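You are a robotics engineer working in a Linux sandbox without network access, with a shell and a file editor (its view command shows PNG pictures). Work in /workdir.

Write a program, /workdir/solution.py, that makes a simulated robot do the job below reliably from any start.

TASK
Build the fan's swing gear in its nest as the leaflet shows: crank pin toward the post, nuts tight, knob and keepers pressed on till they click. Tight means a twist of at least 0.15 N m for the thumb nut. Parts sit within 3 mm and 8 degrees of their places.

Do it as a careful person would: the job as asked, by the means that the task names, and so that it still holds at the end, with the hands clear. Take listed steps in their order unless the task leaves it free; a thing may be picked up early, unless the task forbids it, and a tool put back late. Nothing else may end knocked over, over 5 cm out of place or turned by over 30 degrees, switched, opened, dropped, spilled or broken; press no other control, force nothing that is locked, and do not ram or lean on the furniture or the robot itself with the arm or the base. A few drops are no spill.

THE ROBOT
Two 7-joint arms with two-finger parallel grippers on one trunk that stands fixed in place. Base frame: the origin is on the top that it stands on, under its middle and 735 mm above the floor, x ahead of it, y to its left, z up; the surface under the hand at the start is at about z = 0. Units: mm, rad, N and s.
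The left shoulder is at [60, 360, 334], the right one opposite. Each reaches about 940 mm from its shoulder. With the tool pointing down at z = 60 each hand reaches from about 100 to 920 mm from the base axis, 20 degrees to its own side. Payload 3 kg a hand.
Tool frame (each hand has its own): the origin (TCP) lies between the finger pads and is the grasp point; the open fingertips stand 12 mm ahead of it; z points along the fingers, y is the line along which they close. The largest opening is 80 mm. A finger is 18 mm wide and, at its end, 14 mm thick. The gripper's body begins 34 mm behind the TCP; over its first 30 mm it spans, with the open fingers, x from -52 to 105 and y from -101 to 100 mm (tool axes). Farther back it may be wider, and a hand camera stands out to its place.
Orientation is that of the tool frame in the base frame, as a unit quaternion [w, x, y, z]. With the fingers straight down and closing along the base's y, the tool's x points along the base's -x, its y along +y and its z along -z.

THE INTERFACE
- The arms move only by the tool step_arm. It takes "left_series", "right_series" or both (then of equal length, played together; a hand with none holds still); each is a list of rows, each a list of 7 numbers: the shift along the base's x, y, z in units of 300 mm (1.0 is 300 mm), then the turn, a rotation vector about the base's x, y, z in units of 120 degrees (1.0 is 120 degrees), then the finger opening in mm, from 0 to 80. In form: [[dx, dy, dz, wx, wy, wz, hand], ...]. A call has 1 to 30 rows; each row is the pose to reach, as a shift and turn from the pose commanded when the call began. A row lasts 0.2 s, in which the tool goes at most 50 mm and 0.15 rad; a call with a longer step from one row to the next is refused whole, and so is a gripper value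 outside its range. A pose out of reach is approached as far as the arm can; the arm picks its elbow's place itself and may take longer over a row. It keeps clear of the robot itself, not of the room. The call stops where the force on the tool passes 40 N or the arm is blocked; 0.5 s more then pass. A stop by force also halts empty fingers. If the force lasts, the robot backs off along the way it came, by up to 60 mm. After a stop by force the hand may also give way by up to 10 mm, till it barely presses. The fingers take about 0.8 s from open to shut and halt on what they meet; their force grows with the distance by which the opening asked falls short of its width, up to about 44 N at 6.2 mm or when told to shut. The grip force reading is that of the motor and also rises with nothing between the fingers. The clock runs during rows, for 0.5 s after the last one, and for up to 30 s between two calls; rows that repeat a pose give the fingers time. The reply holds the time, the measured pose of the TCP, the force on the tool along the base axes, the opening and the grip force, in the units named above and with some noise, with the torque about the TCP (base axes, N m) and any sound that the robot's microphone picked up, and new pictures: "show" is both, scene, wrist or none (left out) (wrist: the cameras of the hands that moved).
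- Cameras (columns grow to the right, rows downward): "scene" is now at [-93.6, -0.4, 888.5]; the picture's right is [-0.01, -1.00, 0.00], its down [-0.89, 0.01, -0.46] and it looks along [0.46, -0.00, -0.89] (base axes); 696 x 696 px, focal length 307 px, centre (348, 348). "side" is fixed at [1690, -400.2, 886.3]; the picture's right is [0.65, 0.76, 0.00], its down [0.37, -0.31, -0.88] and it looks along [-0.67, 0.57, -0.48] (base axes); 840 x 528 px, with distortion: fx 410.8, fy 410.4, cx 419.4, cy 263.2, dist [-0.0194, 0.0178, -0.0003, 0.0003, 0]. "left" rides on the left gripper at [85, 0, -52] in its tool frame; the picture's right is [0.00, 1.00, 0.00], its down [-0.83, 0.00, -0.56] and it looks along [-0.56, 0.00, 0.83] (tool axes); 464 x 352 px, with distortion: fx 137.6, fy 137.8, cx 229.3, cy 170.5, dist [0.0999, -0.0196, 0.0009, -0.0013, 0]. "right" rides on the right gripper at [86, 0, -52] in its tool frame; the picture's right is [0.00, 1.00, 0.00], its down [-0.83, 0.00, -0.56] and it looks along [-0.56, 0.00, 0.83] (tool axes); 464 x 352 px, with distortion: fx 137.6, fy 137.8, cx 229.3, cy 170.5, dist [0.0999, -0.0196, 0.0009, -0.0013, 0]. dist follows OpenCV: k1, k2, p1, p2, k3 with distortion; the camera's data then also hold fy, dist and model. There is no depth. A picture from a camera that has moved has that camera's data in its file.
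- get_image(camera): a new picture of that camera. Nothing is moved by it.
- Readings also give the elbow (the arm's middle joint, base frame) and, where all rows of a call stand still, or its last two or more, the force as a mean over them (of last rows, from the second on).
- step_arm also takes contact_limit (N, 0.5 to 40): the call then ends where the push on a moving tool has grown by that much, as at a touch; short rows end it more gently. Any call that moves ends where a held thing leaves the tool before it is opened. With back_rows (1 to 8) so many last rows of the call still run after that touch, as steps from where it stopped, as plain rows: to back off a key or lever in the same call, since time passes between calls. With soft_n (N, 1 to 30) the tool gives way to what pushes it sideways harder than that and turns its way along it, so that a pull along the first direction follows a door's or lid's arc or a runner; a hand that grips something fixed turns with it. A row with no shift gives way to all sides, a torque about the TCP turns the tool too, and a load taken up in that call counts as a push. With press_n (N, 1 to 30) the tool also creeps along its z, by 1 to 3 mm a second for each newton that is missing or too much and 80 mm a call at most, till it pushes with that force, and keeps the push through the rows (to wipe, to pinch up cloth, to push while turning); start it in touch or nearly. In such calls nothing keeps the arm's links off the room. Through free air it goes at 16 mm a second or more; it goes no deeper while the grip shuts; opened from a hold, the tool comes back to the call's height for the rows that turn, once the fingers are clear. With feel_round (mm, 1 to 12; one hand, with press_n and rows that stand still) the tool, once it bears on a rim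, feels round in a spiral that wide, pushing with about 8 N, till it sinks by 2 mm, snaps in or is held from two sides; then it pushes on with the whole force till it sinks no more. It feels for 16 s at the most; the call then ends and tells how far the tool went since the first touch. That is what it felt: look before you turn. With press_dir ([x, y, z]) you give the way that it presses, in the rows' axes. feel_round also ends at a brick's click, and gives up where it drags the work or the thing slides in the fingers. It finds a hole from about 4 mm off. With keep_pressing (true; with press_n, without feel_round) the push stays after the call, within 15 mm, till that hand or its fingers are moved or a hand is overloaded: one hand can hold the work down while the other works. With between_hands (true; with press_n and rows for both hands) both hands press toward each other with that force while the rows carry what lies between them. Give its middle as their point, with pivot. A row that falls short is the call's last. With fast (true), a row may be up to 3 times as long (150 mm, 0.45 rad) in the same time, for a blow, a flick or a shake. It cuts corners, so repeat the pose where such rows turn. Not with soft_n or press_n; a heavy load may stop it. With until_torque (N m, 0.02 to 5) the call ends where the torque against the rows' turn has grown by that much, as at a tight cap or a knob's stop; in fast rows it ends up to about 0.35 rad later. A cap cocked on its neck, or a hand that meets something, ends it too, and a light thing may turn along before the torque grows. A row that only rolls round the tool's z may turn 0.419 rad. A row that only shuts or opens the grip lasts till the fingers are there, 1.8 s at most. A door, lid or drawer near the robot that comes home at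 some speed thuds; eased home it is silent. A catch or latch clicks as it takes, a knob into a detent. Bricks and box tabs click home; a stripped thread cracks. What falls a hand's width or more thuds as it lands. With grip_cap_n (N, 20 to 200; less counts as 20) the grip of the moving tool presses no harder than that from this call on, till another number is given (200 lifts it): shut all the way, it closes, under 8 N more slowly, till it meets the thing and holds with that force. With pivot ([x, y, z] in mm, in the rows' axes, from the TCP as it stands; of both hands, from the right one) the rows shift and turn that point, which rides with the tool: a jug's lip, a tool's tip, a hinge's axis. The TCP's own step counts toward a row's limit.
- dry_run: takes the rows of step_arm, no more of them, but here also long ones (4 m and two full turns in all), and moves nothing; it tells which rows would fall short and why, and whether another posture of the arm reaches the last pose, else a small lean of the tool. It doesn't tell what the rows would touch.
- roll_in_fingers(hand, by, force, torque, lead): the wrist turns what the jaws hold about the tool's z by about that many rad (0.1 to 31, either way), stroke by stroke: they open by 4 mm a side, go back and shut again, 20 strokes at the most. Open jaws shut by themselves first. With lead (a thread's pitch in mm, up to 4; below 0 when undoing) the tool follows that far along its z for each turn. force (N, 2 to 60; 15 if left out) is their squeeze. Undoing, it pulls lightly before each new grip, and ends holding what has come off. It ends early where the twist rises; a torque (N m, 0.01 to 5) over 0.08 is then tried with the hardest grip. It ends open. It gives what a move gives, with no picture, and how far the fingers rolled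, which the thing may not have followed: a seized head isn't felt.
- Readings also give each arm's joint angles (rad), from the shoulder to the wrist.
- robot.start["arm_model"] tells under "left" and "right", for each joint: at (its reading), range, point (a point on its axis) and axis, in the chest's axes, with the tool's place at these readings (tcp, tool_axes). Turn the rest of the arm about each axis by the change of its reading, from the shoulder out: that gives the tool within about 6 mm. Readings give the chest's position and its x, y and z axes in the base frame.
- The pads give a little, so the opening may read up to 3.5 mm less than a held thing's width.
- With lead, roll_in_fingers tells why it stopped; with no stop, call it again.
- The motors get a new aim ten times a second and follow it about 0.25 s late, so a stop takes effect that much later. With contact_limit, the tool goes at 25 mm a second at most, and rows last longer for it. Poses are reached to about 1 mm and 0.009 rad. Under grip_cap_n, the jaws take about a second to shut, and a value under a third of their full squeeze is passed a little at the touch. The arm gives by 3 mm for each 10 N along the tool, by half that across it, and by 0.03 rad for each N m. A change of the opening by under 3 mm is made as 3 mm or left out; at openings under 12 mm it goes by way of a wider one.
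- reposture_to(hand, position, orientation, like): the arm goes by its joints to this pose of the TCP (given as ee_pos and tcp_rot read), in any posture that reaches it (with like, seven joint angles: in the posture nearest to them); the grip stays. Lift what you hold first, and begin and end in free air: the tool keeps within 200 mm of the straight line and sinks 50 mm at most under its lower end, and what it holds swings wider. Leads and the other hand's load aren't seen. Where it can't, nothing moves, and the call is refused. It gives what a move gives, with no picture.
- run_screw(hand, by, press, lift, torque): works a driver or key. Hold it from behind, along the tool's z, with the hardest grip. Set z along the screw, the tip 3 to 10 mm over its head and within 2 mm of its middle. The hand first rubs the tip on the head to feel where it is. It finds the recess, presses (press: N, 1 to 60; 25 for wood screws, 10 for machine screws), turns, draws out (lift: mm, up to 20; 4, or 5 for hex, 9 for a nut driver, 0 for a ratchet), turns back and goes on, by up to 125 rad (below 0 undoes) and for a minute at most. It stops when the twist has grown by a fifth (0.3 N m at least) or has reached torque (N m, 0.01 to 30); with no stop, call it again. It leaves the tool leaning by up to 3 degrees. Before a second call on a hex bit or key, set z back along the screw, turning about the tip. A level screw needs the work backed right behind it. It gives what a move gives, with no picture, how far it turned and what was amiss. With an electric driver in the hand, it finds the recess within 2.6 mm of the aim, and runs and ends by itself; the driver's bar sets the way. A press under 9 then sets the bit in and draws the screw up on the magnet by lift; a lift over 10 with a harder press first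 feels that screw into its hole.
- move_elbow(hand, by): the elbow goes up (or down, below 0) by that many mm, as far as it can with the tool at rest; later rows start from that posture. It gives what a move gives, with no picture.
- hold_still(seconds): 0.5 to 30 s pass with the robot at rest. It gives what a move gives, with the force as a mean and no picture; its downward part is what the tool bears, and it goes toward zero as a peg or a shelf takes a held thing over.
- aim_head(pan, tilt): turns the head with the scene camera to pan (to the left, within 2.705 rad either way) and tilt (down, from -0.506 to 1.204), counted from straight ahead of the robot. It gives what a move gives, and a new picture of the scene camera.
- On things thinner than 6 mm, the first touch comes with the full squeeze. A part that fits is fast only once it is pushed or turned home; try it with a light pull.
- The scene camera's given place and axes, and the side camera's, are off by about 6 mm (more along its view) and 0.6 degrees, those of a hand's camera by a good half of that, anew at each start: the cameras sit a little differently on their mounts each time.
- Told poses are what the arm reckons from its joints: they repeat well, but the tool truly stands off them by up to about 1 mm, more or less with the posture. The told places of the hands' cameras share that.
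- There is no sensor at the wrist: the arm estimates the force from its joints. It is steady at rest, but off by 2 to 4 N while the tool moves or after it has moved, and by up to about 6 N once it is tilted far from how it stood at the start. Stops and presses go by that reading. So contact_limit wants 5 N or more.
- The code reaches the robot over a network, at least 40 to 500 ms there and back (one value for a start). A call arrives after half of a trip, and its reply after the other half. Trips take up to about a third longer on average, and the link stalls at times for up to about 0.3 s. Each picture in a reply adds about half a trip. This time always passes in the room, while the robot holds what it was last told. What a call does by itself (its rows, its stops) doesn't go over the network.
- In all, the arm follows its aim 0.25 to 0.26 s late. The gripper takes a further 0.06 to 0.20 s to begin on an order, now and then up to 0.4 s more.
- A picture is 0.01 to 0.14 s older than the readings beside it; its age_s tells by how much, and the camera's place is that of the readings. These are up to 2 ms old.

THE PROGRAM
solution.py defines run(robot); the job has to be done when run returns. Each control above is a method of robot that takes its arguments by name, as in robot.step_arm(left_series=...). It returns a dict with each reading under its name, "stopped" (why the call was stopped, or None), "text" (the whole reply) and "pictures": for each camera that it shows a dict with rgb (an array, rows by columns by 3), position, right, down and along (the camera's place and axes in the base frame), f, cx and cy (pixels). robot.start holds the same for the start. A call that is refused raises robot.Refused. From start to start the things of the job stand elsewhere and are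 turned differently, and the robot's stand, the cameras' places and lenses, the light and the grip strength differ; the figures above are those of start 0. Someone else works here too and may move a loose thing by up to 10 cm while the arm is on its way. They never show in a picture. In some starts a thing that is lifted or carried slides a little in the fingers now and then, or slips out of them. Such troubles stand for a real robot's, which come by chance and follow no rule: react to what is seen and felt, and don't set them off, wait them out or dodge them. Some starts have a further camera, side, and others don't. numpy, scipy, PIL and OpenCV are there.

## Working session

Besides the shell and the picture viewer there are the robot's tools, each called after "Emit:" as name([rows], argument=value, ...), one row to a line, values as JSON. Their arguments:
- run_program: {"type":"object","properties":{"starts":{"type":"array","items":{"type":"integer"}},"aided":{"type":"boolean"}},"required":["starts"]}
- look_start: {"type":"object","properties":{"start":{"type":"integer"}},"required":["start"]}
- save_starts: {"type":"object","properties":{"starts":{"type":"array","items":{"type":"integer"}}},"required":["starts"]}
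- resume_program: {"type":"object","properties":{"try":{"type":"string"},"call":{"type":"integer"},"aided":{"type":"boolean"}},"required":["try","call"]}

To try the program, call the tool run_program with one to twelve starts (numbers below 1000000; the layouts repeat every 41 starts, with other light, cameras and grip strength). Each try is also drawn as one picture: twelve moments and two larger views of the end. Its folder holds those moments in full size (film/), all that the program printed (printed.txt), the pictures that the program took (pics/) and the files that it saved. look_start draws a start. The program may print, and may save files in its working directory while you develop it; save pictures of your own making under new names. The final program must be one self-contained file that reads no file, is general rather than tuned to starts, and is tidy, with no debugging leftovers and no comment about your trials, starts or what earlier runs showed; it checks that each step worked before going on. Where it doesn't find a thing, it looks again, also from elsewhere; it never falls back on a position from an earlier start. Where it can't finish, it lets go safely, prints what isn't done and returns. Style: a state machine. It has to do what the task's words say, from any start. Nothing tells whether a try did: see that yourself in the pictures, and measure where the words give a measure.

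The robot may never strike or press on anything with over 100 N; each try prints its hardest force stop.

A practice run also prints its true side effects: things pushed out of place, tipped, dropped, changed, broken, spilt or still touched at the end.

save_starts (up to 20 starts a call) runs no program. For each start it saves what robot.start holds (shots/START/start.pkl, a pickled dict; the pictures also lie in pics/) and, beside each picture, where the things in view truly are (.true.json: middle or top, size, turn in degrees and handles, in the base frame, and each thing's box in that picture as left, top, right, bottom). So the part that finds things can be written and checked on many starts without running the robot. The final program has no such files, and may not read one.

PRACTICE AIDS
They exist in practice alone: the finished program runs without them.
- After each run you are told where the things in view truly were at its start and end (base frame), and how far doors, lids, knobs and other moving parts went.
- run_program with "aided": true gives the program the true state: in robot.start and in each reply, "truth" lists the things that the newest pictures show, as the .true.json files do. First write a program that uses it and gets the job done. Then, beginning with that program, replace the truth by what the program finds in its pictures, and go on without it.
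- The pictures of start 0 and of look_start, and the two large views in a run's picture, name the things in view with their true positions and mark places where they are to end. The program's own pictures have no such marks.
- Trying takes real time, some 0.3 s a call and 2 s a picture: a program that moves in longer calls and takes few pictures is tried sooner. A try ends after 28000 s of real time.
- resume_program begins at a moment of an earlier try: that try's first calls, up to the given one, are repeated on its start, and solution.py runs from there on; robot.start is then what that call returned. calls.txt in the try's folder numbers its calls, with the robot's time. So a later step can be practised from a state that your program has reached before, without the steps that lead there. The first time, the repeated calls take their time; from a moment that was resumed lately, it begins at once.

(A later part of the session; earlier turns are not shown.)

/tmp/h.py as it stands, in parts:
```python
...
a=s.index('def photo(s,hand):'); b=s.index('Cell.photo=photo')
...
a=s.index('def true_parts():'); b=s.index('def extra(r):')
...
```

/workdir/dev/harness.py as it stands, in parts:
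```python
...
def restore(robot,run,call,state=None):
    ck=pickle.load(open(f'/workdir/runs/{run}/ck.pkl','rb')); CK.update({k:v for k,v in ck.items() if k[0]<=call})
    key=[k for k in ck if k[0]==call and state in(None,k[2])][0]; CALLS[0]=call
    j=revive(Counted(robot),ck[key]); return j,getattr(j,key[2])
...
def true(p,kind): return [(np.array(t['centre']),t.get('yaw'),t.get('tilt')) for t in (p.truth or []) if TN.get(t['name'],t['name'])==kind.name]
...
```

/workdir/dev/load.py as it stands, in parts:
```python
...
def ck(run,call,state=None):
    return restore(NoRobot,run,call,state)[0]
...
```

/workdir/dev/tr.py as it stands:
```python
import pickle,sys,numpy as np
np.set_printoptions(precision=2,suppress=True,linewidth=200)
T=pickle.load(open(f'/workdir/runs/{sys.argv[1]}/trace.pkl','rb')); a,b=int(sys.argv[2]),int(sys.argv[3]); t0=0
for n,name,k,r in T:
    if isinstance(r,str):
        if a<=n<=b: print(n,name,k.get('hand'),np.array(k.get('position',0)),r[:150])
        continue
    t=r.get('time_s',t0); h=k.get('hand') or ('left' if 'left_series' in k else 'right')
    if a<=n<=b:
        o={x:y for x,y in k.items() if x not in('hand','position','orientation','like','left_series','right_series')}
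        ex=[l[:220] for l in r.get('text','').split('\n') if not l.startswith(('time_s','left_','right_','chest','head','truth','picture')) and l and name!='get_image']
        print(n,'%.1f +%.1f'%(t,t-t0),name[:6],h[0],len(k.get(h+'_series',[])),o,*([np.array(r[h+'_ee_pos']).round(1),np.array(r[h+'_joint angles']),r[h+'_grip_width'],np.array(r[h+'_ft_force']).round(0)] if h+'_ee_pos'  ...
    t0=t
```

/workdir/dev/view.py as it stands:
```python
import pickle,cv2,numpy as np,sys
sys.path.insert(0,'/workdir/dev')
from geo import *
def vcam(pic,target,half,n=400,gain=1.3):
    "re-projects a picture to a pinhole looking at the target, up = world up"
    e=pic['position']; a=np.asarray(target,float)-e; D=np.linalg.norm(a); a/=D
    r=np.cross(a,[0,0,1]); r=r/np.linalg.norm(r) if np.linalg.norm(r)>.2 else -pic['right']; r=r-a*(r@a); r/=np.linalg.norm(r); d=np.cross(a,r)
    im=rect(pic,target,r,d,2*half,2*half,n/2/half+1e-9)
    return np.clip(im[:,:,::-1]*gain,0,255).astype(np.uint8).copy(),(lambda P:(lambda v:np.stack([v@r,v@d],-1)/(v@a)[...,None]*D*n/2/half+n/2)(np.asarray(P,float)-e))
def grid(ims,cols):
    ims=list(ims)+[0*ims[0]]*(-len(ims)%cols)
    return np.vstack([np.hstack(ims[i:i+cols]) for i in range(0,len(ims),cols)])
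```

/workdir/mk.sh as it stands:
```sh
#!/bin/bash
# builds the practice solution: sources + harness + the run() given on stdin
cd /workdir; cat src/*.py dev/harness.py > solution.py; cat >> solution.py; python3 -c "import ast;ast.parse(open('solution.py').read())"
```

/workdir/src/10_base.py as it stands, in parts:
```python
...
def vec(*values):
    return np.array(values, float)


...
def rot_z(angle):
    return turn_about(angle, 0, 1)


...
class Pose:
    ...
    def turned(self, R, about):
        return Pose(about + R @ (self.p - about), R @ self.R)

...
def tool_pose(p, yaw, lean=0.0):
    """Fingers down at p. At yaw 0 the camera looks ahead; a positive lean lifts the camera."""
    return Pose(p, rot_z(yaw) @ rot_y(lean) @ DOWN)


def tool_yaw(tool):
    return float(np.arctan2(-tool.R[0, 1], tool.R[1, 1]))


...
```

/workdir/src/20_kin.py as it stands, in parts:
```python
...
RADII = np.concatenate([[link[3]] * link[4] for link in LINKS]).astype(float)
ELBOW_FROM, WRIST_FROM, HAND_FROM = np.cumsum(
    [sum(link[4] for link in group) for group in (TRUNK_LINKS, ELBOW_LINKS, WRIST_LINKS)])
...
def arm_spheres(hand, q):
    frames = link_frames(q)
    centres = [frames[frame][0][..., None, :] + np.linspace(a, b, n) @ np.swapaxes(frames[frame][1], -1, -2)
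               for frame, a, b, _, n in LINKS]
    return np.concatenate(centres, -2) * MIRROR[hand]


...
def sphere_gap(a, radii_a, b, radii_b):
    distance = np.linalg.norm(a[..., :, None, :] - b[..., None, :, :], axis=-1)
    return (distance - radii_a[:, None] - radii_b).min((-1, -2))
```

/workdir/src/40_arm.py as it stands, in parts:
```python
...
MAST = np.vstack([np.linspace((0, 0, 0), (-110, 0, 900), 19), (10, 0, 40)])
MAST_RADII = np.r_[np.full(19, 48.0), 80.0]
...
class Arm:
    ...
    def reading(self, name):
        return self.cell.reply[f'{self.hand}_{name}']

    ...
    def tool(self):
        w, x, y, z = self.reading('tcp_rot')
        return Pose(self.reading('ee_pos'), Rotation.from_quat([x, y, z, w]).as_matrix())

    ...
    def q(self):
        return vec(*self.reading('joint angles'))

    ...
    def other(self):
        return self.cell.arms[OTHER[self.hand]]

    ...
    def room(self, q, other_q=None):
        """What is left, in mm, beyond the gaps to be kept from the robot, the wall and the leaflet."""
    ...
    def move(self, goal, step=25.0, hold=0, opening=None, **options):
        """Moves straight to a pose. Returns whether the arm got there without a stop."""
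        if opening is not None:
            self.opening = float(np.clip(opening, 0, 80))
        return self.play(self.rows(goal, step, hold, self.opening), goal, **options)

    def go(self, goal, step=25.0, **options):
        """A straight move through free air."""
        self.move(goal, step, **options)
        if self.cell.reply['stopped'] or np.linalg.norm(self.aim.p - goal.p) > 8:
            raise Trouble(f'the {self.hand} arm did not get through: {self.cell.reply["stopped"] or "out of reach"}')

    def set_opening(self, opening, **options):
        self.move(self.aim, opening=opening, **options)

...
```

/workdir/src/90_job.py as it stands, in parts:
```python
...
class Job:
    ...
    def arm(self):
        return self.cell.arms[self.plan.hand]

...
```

```bash
cd /workdir && for s in 1 4 8 10; do echo "=== $s"; grep -B7 -A14 TROUBLE runs/021_start$s/dev.txt | cut -c1-200 | awk '/thumb nut: screw/{exit} 1' | head -75; done
```

```text
=== 1
[248] t=467 cpu=46 pic=64 step 4 crank gear: release
[250] t=470 cpu=46 pic=64 step 4 crank gear: verify
  verify [ 0.11 -0.85 -0.25] [-0.36  0.74 -0.36] 0.78 TRUE [(([-0.06, -0.11,  0.54]), (-89.0, 0))] -89.8
[256] t=479 cpu=46 pic=66 step 5 worm gear: choose
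  plan [(4.2)] True right [498.27  28.04  34.23] yaw 10 lean -7 -> [359.85 -19.    52.23] yaw 90 lean -7
[256] t=479 cpu=51 pic=66 step 5 worm gear: approach
  near [0.34 0.86 0.07] [0. 0. 0.] 0.14 contrast [-0.03] [499.7   29.08  19.68] [(([459.,  69.,  20.]), -24.0, 0)]
  TROUBLE the worm gear is not where it was
[260] t=495 cpu=52 pic=67 step 5 worm gear: recover
[262] t=498 cpu=52 pic=67 step 5 worm gear: survey
  sighting worm gear [459.04  68.89  16.81] 0.62
  inspect worm gear [459.04  68.89  16.81] 0.55
  inspect worm gear [459.04  68.89  16.81] 0.55
  fit worm gear [458.37  69.14  20.19] [0. 0. 1.] -131 [1.7  0.88 0.75] [(([459.,  69.,  20.]), -24.0, 0)]
[273] t=517 cpu=54 pic=70 step 5 worm gear: choose
  plan [(2.28)] True right [458.37  69.14  34.31] yaw 19 lean 0 -> [359.85 -17.89  52.31] yaw 90 lean 0
[273] t=517 cpu=58 pic=70 step 5 worm gear: approach
  near [ 1.07  0.42 -0.01] [0. 0. 0.] 0.88 contrast [0.66] [459.44  69.56  19.6 ] [(([459.,  69.,  20.]), -24.0, 0)]
[278] t=532 cpu=58 pic=71 step 5 worm gear: grip
  width 13.5 [0.1 1.  1. ] [0.06 0.34 0.  ]
  in hand [-0.19 -0.03 -0.02] [ 0.    0.41 -0.  ] 0.75 TRUE [(([ 0.45, -0.36, -0.7 ]), (-24.0, 0))]
[281] t=534 cpu=58 pic=72 step 5 worm gear: carry
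=== 4
[142] t=272 cpu=38 pic=39 step 0 worm shaft: release
[144] t=275 cpu=38 pic=39 step 0 worm shaft: verify
  verify [ 1.3  -0.93 -0.44] [-0.03  0.92  0.  ] 0.59 TRUE [(([ 1.6 , -0.35,  0.06]), (-90.0, 9))] -89.9
[151] t=287 cpu=39 pic=41 step 1 idler axle: choose
  plan [(5.88)] True right [220.93 419.29  47.74] yaw 160 lean -15 -> [309.2  104.61  50.74] yaw 60 lean -15
[151] t=287 cpu=44 pic=41 step 1 idler axle: approach
  near [0. 0. 0.] [0. 0. 0.] 0.0 contrast [-0.] [219.47 419.82  31.24] []
  TROUBLE the idler axle is not where it was
[155] t=300 cpu=44 pic=42 step 1 idler axle: recover
[157] t=302 cpu=44 pic=42 step 1 idler axle: survey
  sighting idler axle [216.13 423.77  16.94] 0.57
  inspect idler axle [226.03 417.17  16.94] 0.5
  inspect idler axle [222.73 418.82  23.94] 0.49
  fit idler axle [221.09 419.62  29.89] [0. 0. 1.] 0 [1.98 0.61 0.87] [(([220., 420.,  32.]), -90.0, 0)]
[169] t=322 cpu=47 pic=45 step 1 idler axle: choose
  plan [(5.85)] True right [222.55 419.09  47.74] yaw -20 lean 15 -> [311.17 106.96  50.74] yaw 40 lean 15
[169] t=322 cpu=51 pic=45 step 1 idler axle: approach
  near [ 0.3  -0.17 -0.01] [0. 0. 0.] 0.73 contrast [0.71] [221.39 419.44  31.24] [(([220., 420.,  32.]), -90.0, 0)]
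[174] t=338 cpu=51 pic=46 step 1 idler axle: grip
  width 5.0 [-1.6  1.2  1.6] [-0.05  0.08  0.07]
  in hand [-0.38  0.03 -0.03] [-0.   0.5  0. ] 0.68 TRUE [(([ 1.61, -0.03, -0.2 ]), (-90.0, 0))]
[177] t=341 cpu=51 pic=47 step 1 idler axle: carry
--
[338] t=638 cpu=71 pic=83 step 7 lid: carry
[341] t=646 cpu=71 pic=83 step 7 lid: align
  in hand [-0.32 -0.06  0.08] [ 0.04 -0.18 -0.04] 0.84 TRUE [(([ 0.86, -0.48,  0.56]), (-90.0, 0))]
  case [-0.51 -0.8   0.15] 0.57 error [  0.02   0.07 -29.5 ] [ 0.28 -0.09  0.13]
[342] t=646 cpu=71 pic=84 step 7 lid: insert
  short by 20.92 [0.88 0.87] [0.1 1.1 2.6]
  felt, short by 20.82 [1.48 2.97] [-0.8  1.4  9.6] ["left joints allow a turn about the tool's z of: [2.967, -2.967]", 'the left tool went since the first touch: [0.5, 2.6, -0.1]']
  TROUBLE the lid does not go in
[344] t=665 cpu=71 pic=84 step 7 lid: recover
[345] t=666 cpu=71 pic=84 step 7 lid: align
  in hand [-0.27 -0.12  0.09] [ 0.05 -0.12 -0.04] 0.83 TRUE [(([0.49, 0.17, 0.02]), (-90.0, 0))]
  case [-0.63 -0.54  0.16] 0.5 error [ -0.44  -3.08 -26.92] [ 0.03 -0.1   0.27]
  in hand [-0.33 -0.15  0.12] [ 0.01 -0.15  0.05] 0.83 TRUE [(([-0.09, -0.28, -0.01]), (-90.0, 0))]
  case [-0.41 -0.46  0.22] 0.55 error [  0.3    0.4  -24.82] [-0.03 -0.11 -0.21]
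  in hand [-0.42 -0.12  0.15] [ 0.05 -0.17  0.03] 0.84 TRUE [(([0.53, 0.25, 0.71]), (-90.0, 0))]
  case [-0.4  -0.12  0.27] 0.5 error [ -0.22   0.44 -24.52] [ 0.36  0.18 -0.19]
[351] t=670 cpu=71 pic=87 step 7 lid: insert
  short by -0.41 [0.58 0.1 ] [0.5 3.7 0.5]
[352] t=673 cpu=71 pic=87 step 7 lid: release
[354] t=676 cpu=71 pic=87 step 7 lid: verify
  verify [-0.27 -0.47 -0.19] [ 0.01 -0.29 -0.5 ] 0.73 TRUE [(([0.02, 0.04, 0.06]), (-90.0, 0))] -89.9
[359] t=686 cpu=74 pic=89 step 8 thumb nut: choose
--
  case [-0.26  0.13 -0.03] 0.61 error [  0.    -0.29 -17.11] [ 0.08 -0.03 -0.19]
[374] t=711 cpu=77 pic=94 step 8 thumb nut: insert
  short by 5.78 [ 0.35 -0.27] [-0.3  2.2  2.7]
=== 8
  case [-0.23 -0.21  0.31] 0.73 error [ -0.25  -0.24 -18.96] [-0.14 -0.16  0.27]
[242] t=430 cpu=45 pic=65 step 4 crank gear: insert
  short by -0.81 [-0.13 -0.59] [-1.1  0.8  2.7]
[243] t=434 cpu=45 pic=65 step 4 crank gear: release
[245] t=436 cpu=45 pic=65 step 4 crank gear: verify
  verify [ 0.04 -0.26  0.83] [-0.48  0.46 -1.15] 0.72 TRUE [(([-0.29,  0.19,  0.99]), (-92.0, 0))] -90.2
[252] t=447 cpu=45 pic=67 step 5 worm gear: choose
  TROUBLE no grip on the worm gear
[252] t=447 cpu=152 pic=67 step 5 worm gear: recover
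[253] t=478 cpu=152 pic=67 step 5 worm gear: survey
  sighting worm gear [505.18  75.5   16.36] 0.62
  inspect worm gear [505.18  75.5   16.36] 0.57
  inspect worm gear [502.11  75.5   16.36] 0.5
  fit worm gear [505.14  75.91  19.99] [0. 0. 1.] 1 [1.65 0.77 0.82] [(([505.,  76.,  20.]), -163.0, 0)]
[265] t=502 cpu=155 pic=70 step 5 worm gear: choose
  plan [(6.19)] True left [503.33  75.87  36.12] yaw 1 lean -15 -> [360.49  83.62  54.12] yaw -90 lean -15
[265] t=502 cpu=168 pic=70 step 5 worm gear: approach
  near [0.93 0.23 0.29] [0. 0. 0.] 0.7 contrast [0.34] [506.07  76.14  19.44] [(([505.,  76.,  20.]), -163.0, 0)]
[269] t=523 cpu=168 pic=71 step 5 worm gear: grip
  width 13.7 [-0.9  1.6 -0.9] [ 0.04 -0.3  -0.  ]
  in hand [-0.38  0.15 -0.09] [-0.    1.28  0.  ] 0.58 TRUE [(([ 0.91, -0.1 , -1.23]), (-163.0, 0))]
[272] t=526 cpu=168 pic=72 step 5 worm gear: carry
--
  short by 6.79 [0.85 0.86] [ 0.1 -1.2  3.5]
  felt, short by 0.19 [0.45 0.66] [ 0.7 -0.2  0.6] ["right joints allow a turn about the tool's z of: [3.665, -3.665]", 'the right tool went since the first touch: [-0.4, -0.3, -5.9]', 'stopped in row
[513] t=1346 cpu=205 pic=129 step 13 keeper: press
  pressed 15 -0.01 [0.45 0.96] [-2.5 -3.5 14.7] ["right joints allow a turn about the tool's z of: [3.665, -3.665]"]
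  pressed 22 -0.11 [0.45 1.06] [-4.3 -5.9 22.6] ["right joints allow a turn about the tool's z of: [3.665, -3.665]"]
  pressed 30 -0.71 [0.35 1.26] [-6.1 -7.6 29. ] ["right joints allow a turn about the tool's z of: [3.665, -3.665]"]
  pressed None -0.31 [0.55 1.06] [1.5 0.4 1.5] ["right joints allow a turn about the tool's z of: [3.665, -3.665]", 'stops so far: 1, the hardest at 41 N', 'stopped in row 3 (right hand): the force on
  TROUBLE the keeper does not click
[517] t=1355 cpu=205 pic=129 step 13 keeper: recover
[518] t=1356 cpu=205 pic=129 step 13 keeper: align
  in hand [-1.91 -0.08 -0.16] [0.   0.64 0.  ] 0.68 TRUE [(([ 1.24, -0.65, -1.96]), (-16.0, 1))]
  case [-0.1   0.69  0.31] 0.62 error [  0.58  -0.7  -16.04] [ 0.07  0.35 -0.25]
  in hand [-1.9  -0.09 -0.16] [ 0.    0.62 -0.  ] 0.7 TRUE [(([ 0.99, -0.22, -1.9 ]), (-16.0, 1))]
  case [-0.12  0.62  0.48] 0.63 error [  0.21  -0.54 -12.92] [-0.18  0.11  0.11]
  in hand [-2.   -0.1  -0.16] [0.   0.51 0.  ] 0.7 TRUE [(([ 1.16, -0.32, -2.03]), (-16.0, 1))]
  case [0.1  0.74 0.33] 0.64 error [ -0.49   0.38 -12.98] [-0.14  0.1   0.1 ]
[524] t=1360 cpu=205 pic=132 step 13 keeper: insert
  short by 5.31 [0.71 1.11] [1.2 0.  3.8]
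  felt, short by -0.59 [0.31 0.01] [0.5 1.8 2.4] ["right joints allow a turn about the tool's z of: [3.665, -3.665]", 'the right tool went since the first touch: [0.0, -1.2, 0.2]', 'stops so far: 1, t
[526] t=1368 cpu=205 pic=132 step 13 keeper: press
  pressed 15 -0.79 [0.71 0.31] [-1.7 -0.6 15. ] ["right joints allow a turn about the tool's z of: [3.665, -3.665]", 'stops so far: 1, the hardest at 41 N']
  pressed 22 -0.89 [0.61 0.41] [-3.9 -2.6 23. ] ["right joints allow a turn about the tool's z of: [3.665, -3.665]", 'stops so far: 1, the hardest at 41 N']
  pressed 30 -1.19 [0.41 0.41] [-6.1 -4.7 31.1] ["right joints allow a turn about the tool's z of: [3.665, -3.665]", 'stops so far: 1, the hardest at 41 N']
  pressed None -0.49 [0.81 0.21] [-0.1  0.5  2.4] ["right joints allow a turn about the tool's z of: [3.665, -3.665]", 'stops so far: 2, the hardest at 45 N', 'stopped in row 4 (right hand): the force
  TROUBLE the keeper does not click
[530] t=1376 cpu=205 pic=132 step 13 keeper: recover
[531] t=1377 cpu=205 pic=132 step 13 keeper: align
  in hand [-1.89 -0.14 -0.15] [0.   0.63 0.  ] 0.69 TRUE [(([ 1.04,  0.25, -2.62]), (-16.0, 0))]
  case [0.61 0.16 0.23] 0.62 error [  0.47  -0.17 -16.48] [-0.83  0.48 -0.39]
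  in hand [-1.89 -0.15 -0.16] [-0.    0.43  0.  ] 0.68 TRUE [(([ 1.23, -0.8 , -2.28]), (-17.0, 1))]
  case [0.38 0.17 0.17] 0.61 error [  0.37  -0.24 -12.86] [-0.12 -0.19  0.09]
  in hand [-1.88 -0.1  -0.16] [-0.    0.52 -0.  ] 0.69 TRUE [(([ 0.19, -0.74, -2.17]), (-17.0, 1))]
  case [0.45 0.28 0.15] 0.63 error [ -0.61  -0.05 -13.  ] [0.22 0.18 0.11]
[537] t=1381 cpu=206 pic=135 step 13 keeper: insert
  short by -0.52 [0.44 0.77] [-1.  -1.4  6.5]
[538] t=1384 cpu=206 pic=135 step 13 keeper: press
  pressed 15 -0.62 [0.34 0.97] [-3.5 -3.6 14.7] ["right joints allow a turn about the tool's z of: [3.665, -3.665]", 'stops so far: 2, the hardest at 45 N']
  pressed 22 -0.72 [0.34 0.97] [-5.3 -6.1 22.4] ["right joints allow a turn about the tool's z of: [3.665, -3.665]", 'stops so far: 2, the hardest at 45 N']
  pressed 30 -0.82 [0.44 1.07] [-7.2 -8.2 30.2] ["right joints allow a turn about the tool's z of: [3.665, -3.665]", 'stops so far: 2, the hardest at 45 N']
  pressed None -0.52 [0.44 1.17] [-1.3 -1.   7.3] ["right joints allow a turn about the tool's z of: [3.665, -3.665]", 'stops so far: 3, the hardest at 45 N', 'stopped in row 3 (right hand): the force
  TROUBLE the keeper does not click
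[542] t=1392 cpu=206 pic=135 step 13 keeper: recover
[543] t=1393 cpu=206 pic=135 step 13 keeper: align
  in hand [-1.85 -0.13 -0.15] [ 0.    0.77 -0.  ] 0.68 TRUE [(([ 0.7 ,  0.08, -2.51]), (-17.0, 1))]
  case [0.6  0.42 0.  ] 0.67 error [  0.74  -0.47 -16.82] [-0.08 -0.22 -0.37]
  in hand [-1.91 -0.1  -0.16] [0.   0.62 0.  ] 0.7 TRUE [(([ 1.2 ,  0.16, -2.53]), (-17.0, 1))]
  case [0.59 0.2  0.15] 0.63 error [ -0.38  -0.24 -12.65] [-0.48  0.15  0.12]
  in hand [-1.9  -0.09 -0.16] [0.   0.51 0.  ] 0.7 TRUE [(([ 0.41,  0.08, -2.66]), (-17.0, 1))]
  case [0.46 0.33 0.11] 0.63 error [ -0.4   -0.22 -12.55] [0.21 0.18 0.14]
[549] t=1397 cpu=206 pic=138 step 13 keeper: insert
  short by -0.48 [0.41 0.72] [0.7 1.4 1. ]
[550] t=1400 cpu=206 pic=138 step 13 keeper: press
=== 10
  fit lid [ 481.02 -306.15   23.21] [0. 0. 1.] 104 [1.34 0.79 0.83] [(([ 481., -306.,   23.]), 104.0, 0)]
  sighting crank gear [359.59 432.77  16.81] 0.43
  inspect crank gear [344.86 367.56   4.81] 0.05
  sighting crank gear [ 186.49 -401.24   16.81] 0.25
  inspect crank gear [ 186.49 -401.24    4.81] 0.27
  inspect crank gear [ 186.49 -401.24    4.81] 0.27
  fit crank gear [ 193.48 -398.75   24.12] [ 0.04 -0.03 -1.  ] -180 [0.04 0.18 0.17] [(([338., 353.,  28.]), -172.0, 111)]
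  TROUBLE the left arm did not get through: out of reach
[54] t=105 cpu=22 pic=20 step 0 worm shaft: recover
[54] t=105 cpu=22 pic=20 step 0 worm shaft: survey
  sighting crank gear [335.88 345.5   16.81] 0.44
  inspect crank gear [337.99 347.6   16.81] 0.42
  inspect crank gear [333.78 341.29  23.81] 0.33
  fit crank gear [337.92 352.5   28.46] [ 0.01  0.94 -0.35] -170 [1.22 0.69 0.79] [(([338., 353.,  28.]), -172.0, 111)]
  sighting idler gear [489.88 311.5   16.81] 0.64
  inspect idler gear [489.88 311.5   16.81] 0.59
  inspect idler gear [491.59 311.5   16.81] 0.5
  fit idler gear [490.33 311.45  22.57] [0. 0. 1.] 0 [1.37 0.79 0.52] [(([490., 311.,  23.]), 105.0, 0)]
  sighting worm gear [375.88 205.5   16.81] 0.63
  inspect worm gear [375.88 205.5   16.81] 0.53
  inspect worm gear [375.88 205.5   16.81] 0.53
  fit worm gear [377.2  205.78  19.89] [0. 0. 1.] 1 [1.36 0.86 0.48] [(([377., 206.,  20.]), -118.0, 0)]
```

```bash
cd /workdir && grep -h -B2 "SOUND" runs/021_start{1,5,8,10,11}/dev.txt | grep -v "^--" | grep -E "SOUND|insert|press" | cut -c1-120; grep -h "pressed\|felt" runs/021_start{1,5,8,10,11}/dev.txt | sed 's/\["[^"]*"//' | cut -c1-300 | head -50; python3 dev/tr.py 021_start8 511 514; python3 dev/tr.py 021_start10 38 54 | cut -c1-330
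```

```text
  pressed 15 1.72 [-0.32  1.79] [-1.   0.2 15.6] ["left joints allow a turn about the tool's z of: [4.189, -4.189]"]
  pressed 22 1.62 [-0.22  1.79] [-1.6 -0.4 21.4] ["left joints allow a turn about the tool's z of: [4.189, -4.189]"]
   SOUND 480 ['heard: snap']
[505] t=1301 cpu=87 pic=123 step 12 keeper: press
  pressed 15 0.61 [1.14 0.76] [-3.9 -1.2 14.3] ["right joints allow a turn about the tool's z of: [3.665, -3.665]"]
   SOUND 507 ['heard: snap']
[537] t=1360 cpu=90 pic=130 step 13 keeper: press
   SOUND 538 ['heard: snap']
[413] t=1096 cpu=64 pic=102 step 11 pull knob: press
  pressed 15 1.58 [ 0.99 -0.57] [ 2.1  2.6 13.5] ["left joints allow a turn about the tool's z of: [4.538, -2.793]"]
   SOUND 415 ['heard: snap']
[438] t=1138 cpu=70 pic=108 step 12 keeper: press
  pressed 15 0.1 [ 1.74 -1.07] [-2.3  1.6 16.1] ["left joints allow a turn about the tool's z of: [3.665, -3.491]"]
   SOUND 440 ['heard: snap']
[469] t=1185 cpu=72 pic=115 step 13 keeper: press
  pressed 15 0.9 [ 0.77 -0.53] [-0.9 -1.7 13.4] ["right joints allow a turn about the tool's z of: [3.665, -3.665]"]
   SOUND 471 ['heard: snap']
[458] t=1254 cpu=196 pic=116 step 11 pull knob: press
   SOUND 459 ['heard: snap']
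[485] t=1299 cpu=202 pic=123 step 12 keeper: press
  pressed 15 0.41 [ 1.6  -1.86] [-4.1  1.8 15.2] ["left joints allow a turn about the tool's z of: [3.665, -3.491]"]
   SOUND 487 ['heard: snap']
  pressed 22 -0.78 [0.41 1.22] [-5.3 -4.7 22.2] ["right joints allow a turn about the tool's z of: [3.665, -3.665]", 'st
  pressed 30 -0.88 [0.41 1.22] [-7.5 -7.  30.2] ["right joints allow a turn about the tool's z of: [3.665, -3.665]", 'st
   SOUND 554 ['heard: snap']
[485] t=1178 cpu=92 pic=118 step 11 pull knob: press
  pressed 15 1.67 [1.59 0.32] [-0.5  3.7 13.3] ["left joints allow a turn about the tool's z of: [3.316, -4.363]"]
   SOUND 487 ['heard: snap']
[515] t=1229 cpu=97 pic=125 step 12 keeper: press
   SOUND 516 ['heard: snap']
[541] t=1270 cpu=99 pic=131 step 13 keeper: press
  pressed 15 0.16 [0.65 0.19] [-0.8 -1.9 13.1] ["right joints allow a turn about the tool's z of: [3.665, -2.967]"]
   SOUND 543 ['heard: snap']
[443] t=1093 cpu=72 pic=111 step 11 pull knob: press
   SOUND 444 ['heard: snap']
[467] t=1134 cpu=78 pic=117 step 12 keeper: press
  pressed 15 0.41 [ 1.1  -2.06] [-1.2  6.  15.8] ["left joints allow a turn about the tool's z of: [3.665, -3.316]"]
   SOUND 469 ['heard: snap']
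[497] t=1180 cpu=80 pic=124 step 13 keeper: press
   SOUND 498 ['heard: snap']
  felt, short by -0.22 [-0.28  0.14] [-0.2  2.7  3. ] , 'the right tool went since the first touch: [-0.3, -0.3, -8.3]', 'stopped in row 3 (right hand): it sank and bears again, or is held from two sides; the commanded pose is now the measured one']
  felt, short by -0.42 [0.5  0.31] [-1.4  0.8  0. ] , 'the right tool went since the first touch: [0.1, -0.1, -8.0]', 'stopped in row 3 (right hand): it sank and bears again, or is held from two sides; the commanded pose is now the measured one']
  felt, short by -0.7 [-1.46  0.15] [-1.4 -2.9  9.5] , 'the left tool went since the first touch: [-0.8, 1.1, -0.2]']
  felt, short by 1.82 [-0.52  1.89] [-1.7 -1.3 11.6] , 'the left tool went since the first touch: [-0.1, 2.4, -0.1]']
  pressed 15 1.72 [-0.32  1.79] [-1.   0.2 15.6] ]
  pressed 22 1.62 [-0.22  1.79] [-1.6 -0.4 21.4] ]
  pressed 30 0.82 [-0.42  1.99] [-1.9  0.2 29.2] , 'heard: snap']
  pressed 15 0.61 [1.14 0.76] [-3.9 -1.2 14.3] ]
  pressed 22 -0.49 [0.94 0.96] [-6.  -3.  21.6] , 'heard: snap']
  felt, short by 1.1 [ 0.12 -1.06] [-3.1  3.2 -0.4] , 'the right tool went since the first touch: [0.1, -1.4, 0.3]', 'stopped in row 3 (right hand): it sank and bears again, or is held from two sides; the commanded pose is now the measured one']
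  pressed 15 0.0 [-0.18 -0.76] [-6.   0.  14.8] , 'heard: snap']
  felt, short by 5.74 [2.28 0.37] [-2.2  1.9  1.9] , 'the left tool went since the first touch: [1.4, 0.1, -0.2]', 'stopped in row 3 (left hand): it sank and bears again, or is held from two sides; the commanded pose is now the measured one']
  felt, short by -0.38 [ 0.3  -1.83] [-0.2  0.9  2.3] , 'the left tool went since the first touch: [0.1, -1.7, 0.0]', 'stopped in row 3 (left hand): it sank and bears again, or is held from two sides; the commanded pose is now the measured one']
  pressed 15 1.58 [ 0.99 -0.57] [ 2.1  2.6 13.5] ]
  pressed 22 0.28 [ 1.99 -0.77] [-0.2  5.9 21.3] , 'heard: snap']
  pressed 15 0.1 [ 1.74 -1.07] [-2.3  1.6 16.1] ]
  pressed 22 -0.8 [ 1.74 -0.77] [-4.7  2.2 21.7] , 'heard: snap']
  pressed 15 0.9 [ 0.77 -0.53] [-0.9 -1.7 13.4] ]
  pressed 22 -0.4 [ 0.77 -0.33] [-5.8 -5.1 21.5] , 'heard: snap']
  felt, short by -0.46 [-0.72  0.26] [-0.6  0.3  0.2] , 'the left tool went since the first touch: [-0.7, 0.7, 0.0]', 'stopped in row 3 (left hand): it sank and bears again, or is held from two sides; the commanded pose is now the measured one']
  pressed 15 1.06 [ 0.98 -1.71] [-1.1  1.2 13.7] , 'heard: snap']
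  pressed 15 0.41 [ 1.6  -1.86] [-4.1  1.8 15.2] ]
  pressed 22 -0.39 [ 1.6  -2.06] [-5.4  3.4 21.4] , 'heard: snap']
  felt, short by 0.19 [0.45 0.66] [ 0.7 -0.2  0.6] , 'the right tool went since the first touch: [-0.4, -0.3, -5.9]', 'stopped in row 3 (right hand): it sank and bears again, or is held from two sides; the commanded pose is now the measured one']
  pressed 15 -0.01 [0.45 0.96] [-2.5 -3.5 14.7] ]
  pressed 22 -0.11 [0.45 1.06] [-4.3 -5.9 22.6] ]
  pressed 30 -0.71 [0.35 1.26] [-6.1 -7.6 29. ] ]
  pressed None -0.31 [0.55 1.06] [1.5 0.4 1.5] , 'stops so far: 1, the hardest at 41 N', 'stopped in row 3 (right hand): the force on the tool passed its limit at 41 N (the readings are from after the stop); the commanded pose is now the measured one']
  felt, short by -0.59 [0.31 0.01] [0.5 1.8 2.4] , 'the right tool went since the first touch: [0.0, -1.2, 0.2]', 'stops so far: 1, the hardest at 41 N', 'stopped in row 3 (right hand): it sank and bears again, or is held from two sides; the commanded pose is now the measured one']
  pressed 15 -0.79 [0.71 0.31] [-1.7 -0.6 15. ] , 'stops so far: 1, the hardest at 41 N']
  pressed 22 -0.89 [0.61 0.41] [-3.9 -2.6 23. ] , 'stops so far: 1, the hardest at 41 N']
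  pressed 30 -1.19 [0.41 0.41] [-6.1 -4.7 31.1] , 'stops so far: 1, the hardest at 41 N']
  pressed None -0.49 [0.81 0.21] [-0.1  0.5  2.4] , 'stops so far: 2, the hardest at 45 N', 'stopped in row 4 (right hand): the force on the tool passed its limit at 45 N (the readings are from after the stop); the commanded pose is now the measured one']
  pressed 15 -0.62 [0.34 0.97] [-3.5 -3.6 14.7] , 'stops so far: 2, the hardest at 45 N']
  pressed 22 -0.72 [0.34 0.97] [-5.3 -6.1 22.4] , 'stops so far: 2, the hardest at 45 N']
  pressed 30 -0.82 [0.44 1.07] [-7.2 -8.2 30.2] , 'stops so far: 2, the hardest at 45 N']
  pressed None -0.52 [0.44 1.17] [-1.3 -1.   7.3] , 'stops so far: 3, the hardest at 45 N', 'stopped in row 3 (right hand): the force on the tool passed its limit at 44 N (the readings are from after the stop); the commanded pose is now the measured one']
  pressed 15 -0.68 [0.41 1.22] [-3.9 -3.3 16.8] , 'stops so far: 3, the hardest at 45 N']
  pressed 22 -0.78 [0.41 1.22] [-5.3 -4.7 22.2] , 'stops so far: 3, the hardest at 45 N']
  pressed 30 -0.88 [0.41 1.22] [-7.5 -7.  30.2] , 'stops so far: 3, the hardest at 45 N']
  pressed None -0.98 [0.11 1.02] [ 1.6 -2.9  4.3] , 'heard: snap', 'stops so far: 4, the hardest at 46 N', 'stopped in row 4 (right hand): the force on the tool passed its limit at 46 N (the readings are from after the stop); the commanded pose is now the measured one']
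  felt, short by 5.98 [1.08 0.68] [-1.   1.3 -0.2] , 'the left tool went since the first touch: [-0.2, 1.3, 0.0]', 'stopped in row 3 (left hand): it sank and bears again, or is held from two sides; the commanded pose is now the measured one']
  pressed 15 1.67 [1.59 0.32] [-0.5  3.7 13.3] ]
  pressed 22 0.57 [1.99 0.72] [ 0.1  3.1 22.2] , 'heard: snap']
  pressed 15 0.62 [2.08 0.21] [-2.7 -1.4 15.4] , 'heard: snap']
  pressed 15 0.16 [0.65 0.19] [-0.8 -1.9 13.1] ]
  pressed 22 -0.84 [ 0.35 -0.01] [-6.1 -4.1 22.4] , 'heard: snap']
  felt, short by -0.5 [ 0.41 -0.54] [0.1 2.6 1.3] , 'the right tool went since the first touch: [0.3, -0.4, -8.4]', 'stopped in row 3 (right hand): it sank and bears again, or is held from two sides; the commanded pose is now the measured one']
  felt, short by 0.65 [ 0.55 -0.79] [-1.2  1.4  0.1] , 'the left tool went since the first touch: [0.4, -0.3, -39.4]', 'stopped in row 3 (left hand): it sank and bears again, or is held from two sides; the commanded pose is now the measured one']
  pressed 15 0.59 [ 1.47 -2.05] [-0.6  4.8 15.2] , 'heard: snap']
511 1342.0 +0.0 get_im r 0 {'camera': 'right'}
512 1344.0 +2.0 step_a r 9 {'contact_limit': 7} [360.5 -36.4  89.2] [ 0.85  0.2  -0.02  2.59 -0.01  0.36 -0.74] 11.9 [ 0. -1.  4.] right joints allow a turn about the tool's z of: [3.665, -3.665] stopped in row 5 (right hand): the force on the tool changed by as much as was asked; the commanded pose now lies on the row's line, as far along as the tool got
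513 1346.5 +2.5 step_a r 3 {'press_n': 10, 'feel_round': 3, 'press_dir': [0, 0, -1]} [360.1 -36.6  82.6] [ 0.84  0.22 -0.02  2.59 -0.01  0.33 -0.74] 11.9 [ 1. -0.  1.] right joints allow a turn about the tool's z of: [3.665, -3.665] the right tool went since the first touch: [-0.4, -0.3, -5.9] stopped in row 3 (right hand): it sank and bears again, or is held from two sides; the commanded pose is now the measured one
514 1349.1 +2.6 step_a r 9 {'press_n': 15, 'press_dir': [0, 0, -1]} [360.1 -36.3  82.4] [ 0.84  0.22 -0.02  2.59 -0.01  0.33 -0.74] 11.9 [-2. -4. 15.] right joints allow a turn about the tool's z of: [3.665, -3.665]
38 70.7 +2.1 repost l 0 {} [ 531.4 -266.9  134.1] [ 0.93  1.03 -0.01  0.98  0.01  1.14  1.71] 80.0 [-1.  1. -0.]
39 70.7 +0.0 get_im r 0 {'camera': 'left'}
40 75.7 +5.0 repost l 0 {} [ 485.6 -287.4  145.1] [ 1.04  0.76 -0.02  1.62  0.8   0.24 -1.02] 80.0 [-0.  1.  1.]
41 75.7 +0.0 get_im r 0 {'camera': 'left'}
42 83.0 +7.3 repost l 0 {} [570.4 -22.5 305.8] [ 0.48  0.15  0.14  2.05  0.33  0.62 -0.61] 80.0 [-2.  1.  0.]
43 85.2 +2.2 repost l 0 {} [420.8 433.7 111.6] [-0.18 -0.03 -0.02  2.83  0.01  0.34 -0.2 ] 80.0 [ 1.  2. -1.]
44 86.2 +1.0 step_a l 2 {} [420.8 433.4 107.7] [-0.18 -0.02 -0.02  2.83  0.01  0.33 -0.2 ] 80.0 [-0.  3. -0.] left joints allow a turn about the tool's z of: [3.316, -2.269]
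45 86.2 +0.0 get_im r 0 {'camera': 'left'}
46 88.1 +1.9 step_a l 1 {} [420.9 433.5 112.4] [-0.18 -0.03 -0.02  2.83  0.    0.35 -0.2 ] 80.0 [-1.  4. -2.] left joints allow a turn about the tool's z of: [3.316, -2.269]
47 90.5 +2.4 repost l 0 {} [612.1  13.6 292.5] [ 0.49  0.25  0.08  1.91 -0.09  0.78  0.61] 80.0 [-1.  2.  1.]
48 92.7 +2.2 repost l 0 {} [ 255.1 -382.8  114.7] [ 1.18  0.98  0.17  1.13 -0.02  1.04  1.55] 80.0 [ 0.  2. -1.]
49 92.7 +0.0 get_im r 0 {'camera': 'left'}
50 95.8 +3.1 repost l 0 {} [ 312.5 -364.7  149.2] [1.08 0.92 0.16 1.15 0.14 1.08 0.37] 80.0 [-1.  2. -1.]
51 99.6 +3.8 repost l 0 {} [ 209.5 -395.   136.1] [ 1.19  1.    0.1   1.09  0.58  1.17 -1.89] 80.0 [-1.  4. -2.]
52 99.6 +0.0 get_im r 0 {'camera': 'left'}
52 reposture_to left [ 209.03 -362.6   156.93] refused it found no way there; nothing moved
52 reposture_to left [ 200.52 -396.13  148.13] refused it found no way there; nothing moved
53 104.5 +4.9 step_a l 4 {} [ 202.9 -395.3  145.4] [ 1.21  0.85  0.1   1.34  0.69  0.9  -1.74] 80.0 [-2.  1. -2.] left hand out of reach, approached as far as the arm can: row 4 (row 4: the arm would meet the robot's body; short by 4.0 mm and 0.087 rad) left joints allow a turn about the tool's z of: [2.269, 0.0]
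53 reposture_to left [ 209.03 -362.6   156.93] refused it found no way there; nothing moved
53 reposture_to left [ 202.73 -385.84  152.09] refused it found no way there; nothing moved
54 105.4 +0.9 step_a l 3 {} [ 202.9 -395.3  145.3] [ 1.21  0.85  0.1   1.34  0.68  0.9  -1.74] 80.0 [-3.  1. -2.] left hand out of reach, approached as far as the arm can: row 1 (row 1: the arm would meet the robot's body; short by 4.0 mm and 0.087 rad) left joints allow a turn about the tool's z of: [2.269, 0.0]
```

```bash
cd /workdir && python3 - <<'E'
import json,glob,numpy as np
for s in range(20):
    T={}
    for f in glob.glob(f'shots/{s}/pics/*.true.json'):
        d=json.load(open(f)); d=d if isinstance(d,list) else d.get('things',d)
        for t in d: T[t['name']]=t
    l=T.get('swing gear leaflet'); b=T.get('swing gear board')
    if l and b:
        k='centre' if 'centre' in l else 'middle'
        print(s,np.array(l[k])-b[k],l.get('yaw',l.get('turn')),l['size'],b[k], [n for n in T if n not in ('worm shaft','idler axle','clutch spindle','idler gear','crank gear','worm gear','clutch spring','gear case lid','thumb nut','swing link','pull knob','link keeper','gear case','swing gear board','swing gear leaflet')])
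E
cat > /tmp/q.py <<'E'
exec(open('/workdir/dev/load.py').read())
j=ck('021_start10',54); c=j.cell; a=c.arms['left']
print(a.q,a.other.q,a.room(a.q))
sp=arm_spheres('left',a.q); o=arm_spheres('right',a.other.q)
d=np.linalg.norm(sp[:,None]-o,axis=-1)-RADII[:,None]-RADII; i,k=np.unravel_index(d.argmin(),d.shape); print(d.min(),i,k,sp[i],o[k],HAND_FROM,WRIST_FROM,ELBOW_FROM)
print(sphere_gap(sp[ELBOW_FROM-8:],RADII[ELBOW_FROM-8:],MAST,MAST_RADII))
E
python3 /tmp/q.py
```

```text
0 [272.   0. 119.] -90.0 [420.0, 193.0, 265.0] [360.0, 50.0, 14.0] []
1 [272.   0. 119.] -90.0 [420.0, 193.0, 265.0] [360.0, -50.0, 14.0] []
2 [272.   0. 119.] -90.0 [420.0, 193.0, 265.0] [360.0, 50.0, 14.0] []
3 [272.   0. 119.] -90.0 [420.0, 193.0, 265.0] [360.0, 50.0, 14.0] []
4 [272.   0. 119.] -90.0 [420.0, 193.0, 265.0] [310.0, 100.0, 14.0] []
7 [272.   0. 119.] -90.0 [420.0, 193.0, 265.0] [360.0, 50.0, 14.0] []
9 [272.   0. 119.] -90.0 [420.0, 193.0, 265.0] [310.0, 50.0, 14.0] []
10 [272.   0. 119.] -90.0 [420.0, 193.0, 265.0] [360.0, 0.0, 14.0] []
11 [272.   0. 119.] -90.0 [420.0, 193.0, 265.0] [360.0, -50.0, 14.0] []
12 [276.  15. 119.] -89.0 [420.0, 193.0, 265.0] [360.0, -50.0, 14.0] []
14 [272.   0. 119.] -90.0 [420.0, 193.0, 265.0] [360.0, 100.0, 14.0] []
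15 [272.   0. 119.] -90.0 [420.0, 193.0, 265.0] [360.0, -100.0, 14.0] []
16 [272.   0. 119.] -90.0 [420.0, 193.0, 265.0] [360.0, 50.0, 14.0] []
17 [272.   0. 119.] -90.0 [420.0, 193.0, 265.0] [360.0, -50.0, 14.0] []
19 [275. -17. 119.] -90.0 [420.0, 193.0, 265.0] [360.0, 50.0, 14.0] []
[ 1.21  0.85  0.1   1.34  0.68  0.9  -1.74] [ 0.3  -0.55 -0.    1.4   0.    1.9  -0.  ] [12.61]
46.21557497544771 41 6 [ 194.51 -314.34  196.21] [  60.   -360.    189.33] 36 23 17
68.54709985277529
```

```bash
cd /workdir && ./mk.sh <<'E'
def run(robot):
    j,_=restore(robot,'021_start0',337,'screw'); c=j.cell; c.reply=robot.start; arm=j.arm; arm.aim=arm.tool; arm.opening=37
    axis=j.plan.goal.p
    def nut(): return [(t['centre'],t['yaw']) for t in c.reply.get('truth',[]) if t['name'] in('thumb nut','gear case') and t['centre'][2]>30]
    def tell(w): print(w,'yaw %.1f'%np.degrees(tool_yaw(arm.tool)),'q7 %.2f'%arm.q[6],arm.tool.p,'w',arm.width,'F',arm.force,'M',arm.reading('moment'),c.reply['stopped'] and c.reply['stopped'][:90],nut(),c.reply['time_s'])
    def turn(a,hold=0,**o): return arm.move(arm.aim.turned(rot_z(-a),axis),hold=hold,**o)
    print(j.home.p,axis); tell('start')
    arm.go(tool_pose(vec(*axis[:2],j.home.p[2]),tool_yaw(arm.aim)),hold=1)
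    turn(-3.4); tell('unwound')
    for k in range(4): turn(0.1,2); tell('free')
    turn(-0.4); turn(-0.1);turn(0.1,2); tell('free')
    arm.set_opening(0); tell('shut')
    turn(1.5,2); tell('run')
    for k in range(22): turn(0.06,2); tell('step')
    arm.set_opening(37); turn(0.0,2); tell('open')
    turn(0.06,2); tell('free')
E
```

```text
(no output)
```

Emit:
resume_program(try="021_start0", call=339, aided=true)

```text
start 0: the program ran to its end; ended at 739 s after 36 calls; force stops 0; side effects: none; picture: runs/022_start0/film.png
truly, at the start (base frame, mm): worm shaft middle [294.0, 220.0, 26.0], turned -90.0 degrees; clutch spindle middle [270.0, 300.0, 44.0], turned -90.0 degrees; idler gear middle [428.0, 297.0, 23.0], turned 142.0 degrees; crank gear middle [338.0, 314.0, 44.0], turned -12.0 degrees; worm gear middle [417.0, 244.0, 20.0], turned 165.0 degrees; gear case lid middle [430.0, -175.0, 23.0], turned -90.0 degrees; swing link middle [335.0, -150.0, 23.0], turned -90.0 degrees; thumb nut middle [259.0, -103.0, 19.0], turned -156.0 degrees; thumb nut middle [140.0, -249.0, 7.0], turned 85.0 degrees; pull knob middle [204.0, -385.0, 9.0], turned 158.0 degrees; link keeper middle [477.0, -273.0, 18.0], turned -108.0 degrees; link keeper middle [331.0, -378.0, 6.0], turned -165.0 degrees; swing gear leaflet middle [632.0, 50.0, 133.0], turned -90.0 degrees; gear case middle [360.0, 32.0, 45.0], turned -90.0 degrees; swing gear board middle [360.0, 50.0, 14.0], turned -90.0 degrees
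truly, at the end (base frame, mm): worm shaft middle [355.0, 101.0, 33.0], turned -90.0 degrees; clutch spindle middle [361.0, 83.0, 47.0], turned -78.0 degrees; idler gear middle [360.0, 57.0, 35.0], turned 152.0 degrees; crank gear middle [361.0, 26.0, 47.0], turned -92.0 degrees; worm gear middle [361.0, 82.0, 38.0], turned -156.0 degrees; gear case lid middle [360.0, 55.0, 49.0], turned -90.0 degrees; swing link middle [335.0, -150.0, 23.0], turned -90.0 degrees; thumb nut middle [402.0, 50.0, 67.0], turned -7.0 degrees; thumb nut middle [140.0, -249.0, 7.0], turned 85.0 degrees; pull knob middle [204.0, -385.0, 9.0], turned 158.0 degrees; link keeper middle [477.0, -273.0, 18.0], turned -108.0 degrees; link keeper middle [331.0, -378.0, 6.0], turned -165.0 degrees; gear case middle [361.0, 32.0, 45.0], turned -90.0 degrees; swing gear board middle [360.0, 50.0, 14.0], turned -90.0 degrees; swing gear leaflet middle [632.0, 50.0, 133.0], turned -90.0 degrees
.29, 0.51, -0.02] None [([402.0, 50.0, 67.0], -7.0), ([361.0, 32.0, 45.0], -90.0)] 726.2
step yaw 58.0 q7 -3.64 [401.2  50.   75.3] w 23.5 F [-0.4 -1.2  0.8] M [0.28, 0.5, -0.02] None [([402.0, 50.0, 67.0], -7.0), ([361.0, 32.0, 45.0], -90.0)] 727.0
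step yaw 58.0 q7 -3.64 [401.2  50.   75.3] w 23.5 F [-0.5 -1.3  1. ] M [0.3, 0.49, -0.02] None [([402.0, 50.0, 67.0], -7.0), ([361.0, 32.0, 45.0], -90.0)] 727.7
step yaw 58.0 q7 -3.64 [401.2  50.   75.3] w 23.5 F [-0.4 -1.2  0.8] M [0.27, 0.48, -0.02] None [([402.0, 50.0, 67.0], -7.0), ([361.0, 32.0, 45.0], -90.0)] 728.4
step yaw 58.0 q7 -3.64 [401.2  50.   75.3] w 23.5 F [-0.4 -1.5  1. ] M [0.31, 0.5, -0.02] None [([402.0, 50.0, 67.0], -7.0), ([361.0, 32.0, 45.0], -90.0)] 729.2
step yaw 58.0 q7 -3.64 [401.2  50.   75.3] w 23.5 F [-0.3 -1.5  0.7] M [0.31, 0.51, -0.02] None [([402.0, 50.0, 67.0], -7.0), ([361.0, 32.0, 45.0], -90.0)] 729.9
step yaw 58.0 q7 -3.64 [401.2  50.   75.3] w 23.5 F [-0.3 -1.4  0.7] M [0.31, 0.51, -0.01] None [([402.0, 50.0, 67.0], -7.0), ([361.0, 32.0, 45.0], -90.0)] 730.7
step yaw 58.0 q7 -3.64 [401.2  50.   75.3] w 23.5 F [-0.4 -1.5  0.8] M [0.3, 0.49, 0.0] None [([402.0, 50.0, 67.0], -7.0), ([361.0, 32.0, 45.0], -90.0)] 731.4
step yaw 58.0 q7 -3.64 [401.2  50.   75.3] w 23.5 F [-0.5 -1.3  0.9] M [0.3, 0.48, 0.0] None [([402.0, 50.0, 67.0], -7.0), ([361.0, 32.0, 45.0], -90.0)] 732.2
step yaw 58.0 q7 -3.64 [401.2  50.   75.3] w 23.5 F [-0.3 -1.3  1. ] M [0.3, 0.49, -0.01] None [([402.0, 50.0, 67.0], -7.0), ([361.0, 32.0, 45.0], -90.0)] 732.9
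step yaw 58.0 q7 -3.64 [401.2  50.   75.3] w 23.5 F [-0.2 -1.1  0.9] M [0.29, 0.52, 0.0] None [([402.0, 50.0, 67.0], -7.0), ([361.0, 32.0, 45.0], -90.0)] 733.6
step yaw 58.0 q7 -3.64 [401.2  50.   75.3] w 23.5 F [-0.4 -1.3  0.8] M [0.31, 0.5, 0.0] None [([402.0, 50.0, 67.0], -7.0), ([361.0, 32.0, 45.0], -90.0)] 734.4
step yaw 58.0 q7 -3.64 [401.3  50.   75.3] w 23.5 F [-0.5 -1.2  0.7] M [0.31, 0.49, -0.01] None [([402.0, 50.0, 67.0], -7.0), ([361.0, 32.0, 45.0], -90.0)] 735.1
step yaw 58.0 q7 -3.64 [401.3  50.   75.3] w 23.5 F [-0.4 -1.2  0.8] M [0.31, 0.49, 0.0] None [([402.0, 50.0, 67.0], -7.0), ([361.0, 32.0, 45.0], -90.0)] 735.9
open yaw 58.0 q7 -3.64 [401.4  49.9  76.4] w 37.5 F [ 2.  -1.6  1.4] M [0.29, 0.34, 0.02] None [([402.0, 50.0, 67.0], -7.0), ([361.0, 32.0, 45.0], -90.0)] 738.2
free yaw 58.0 q7 -3.64 [401.4  50.   76.4] w 37.5 F [ 2.1 -1.7  1.6] M [0.29, 0.37, 0.02] None [([402.0, 50.0, 67.0], -7.0), ([361.0, 32.0, 45.0], -90.0)] 738.9
```

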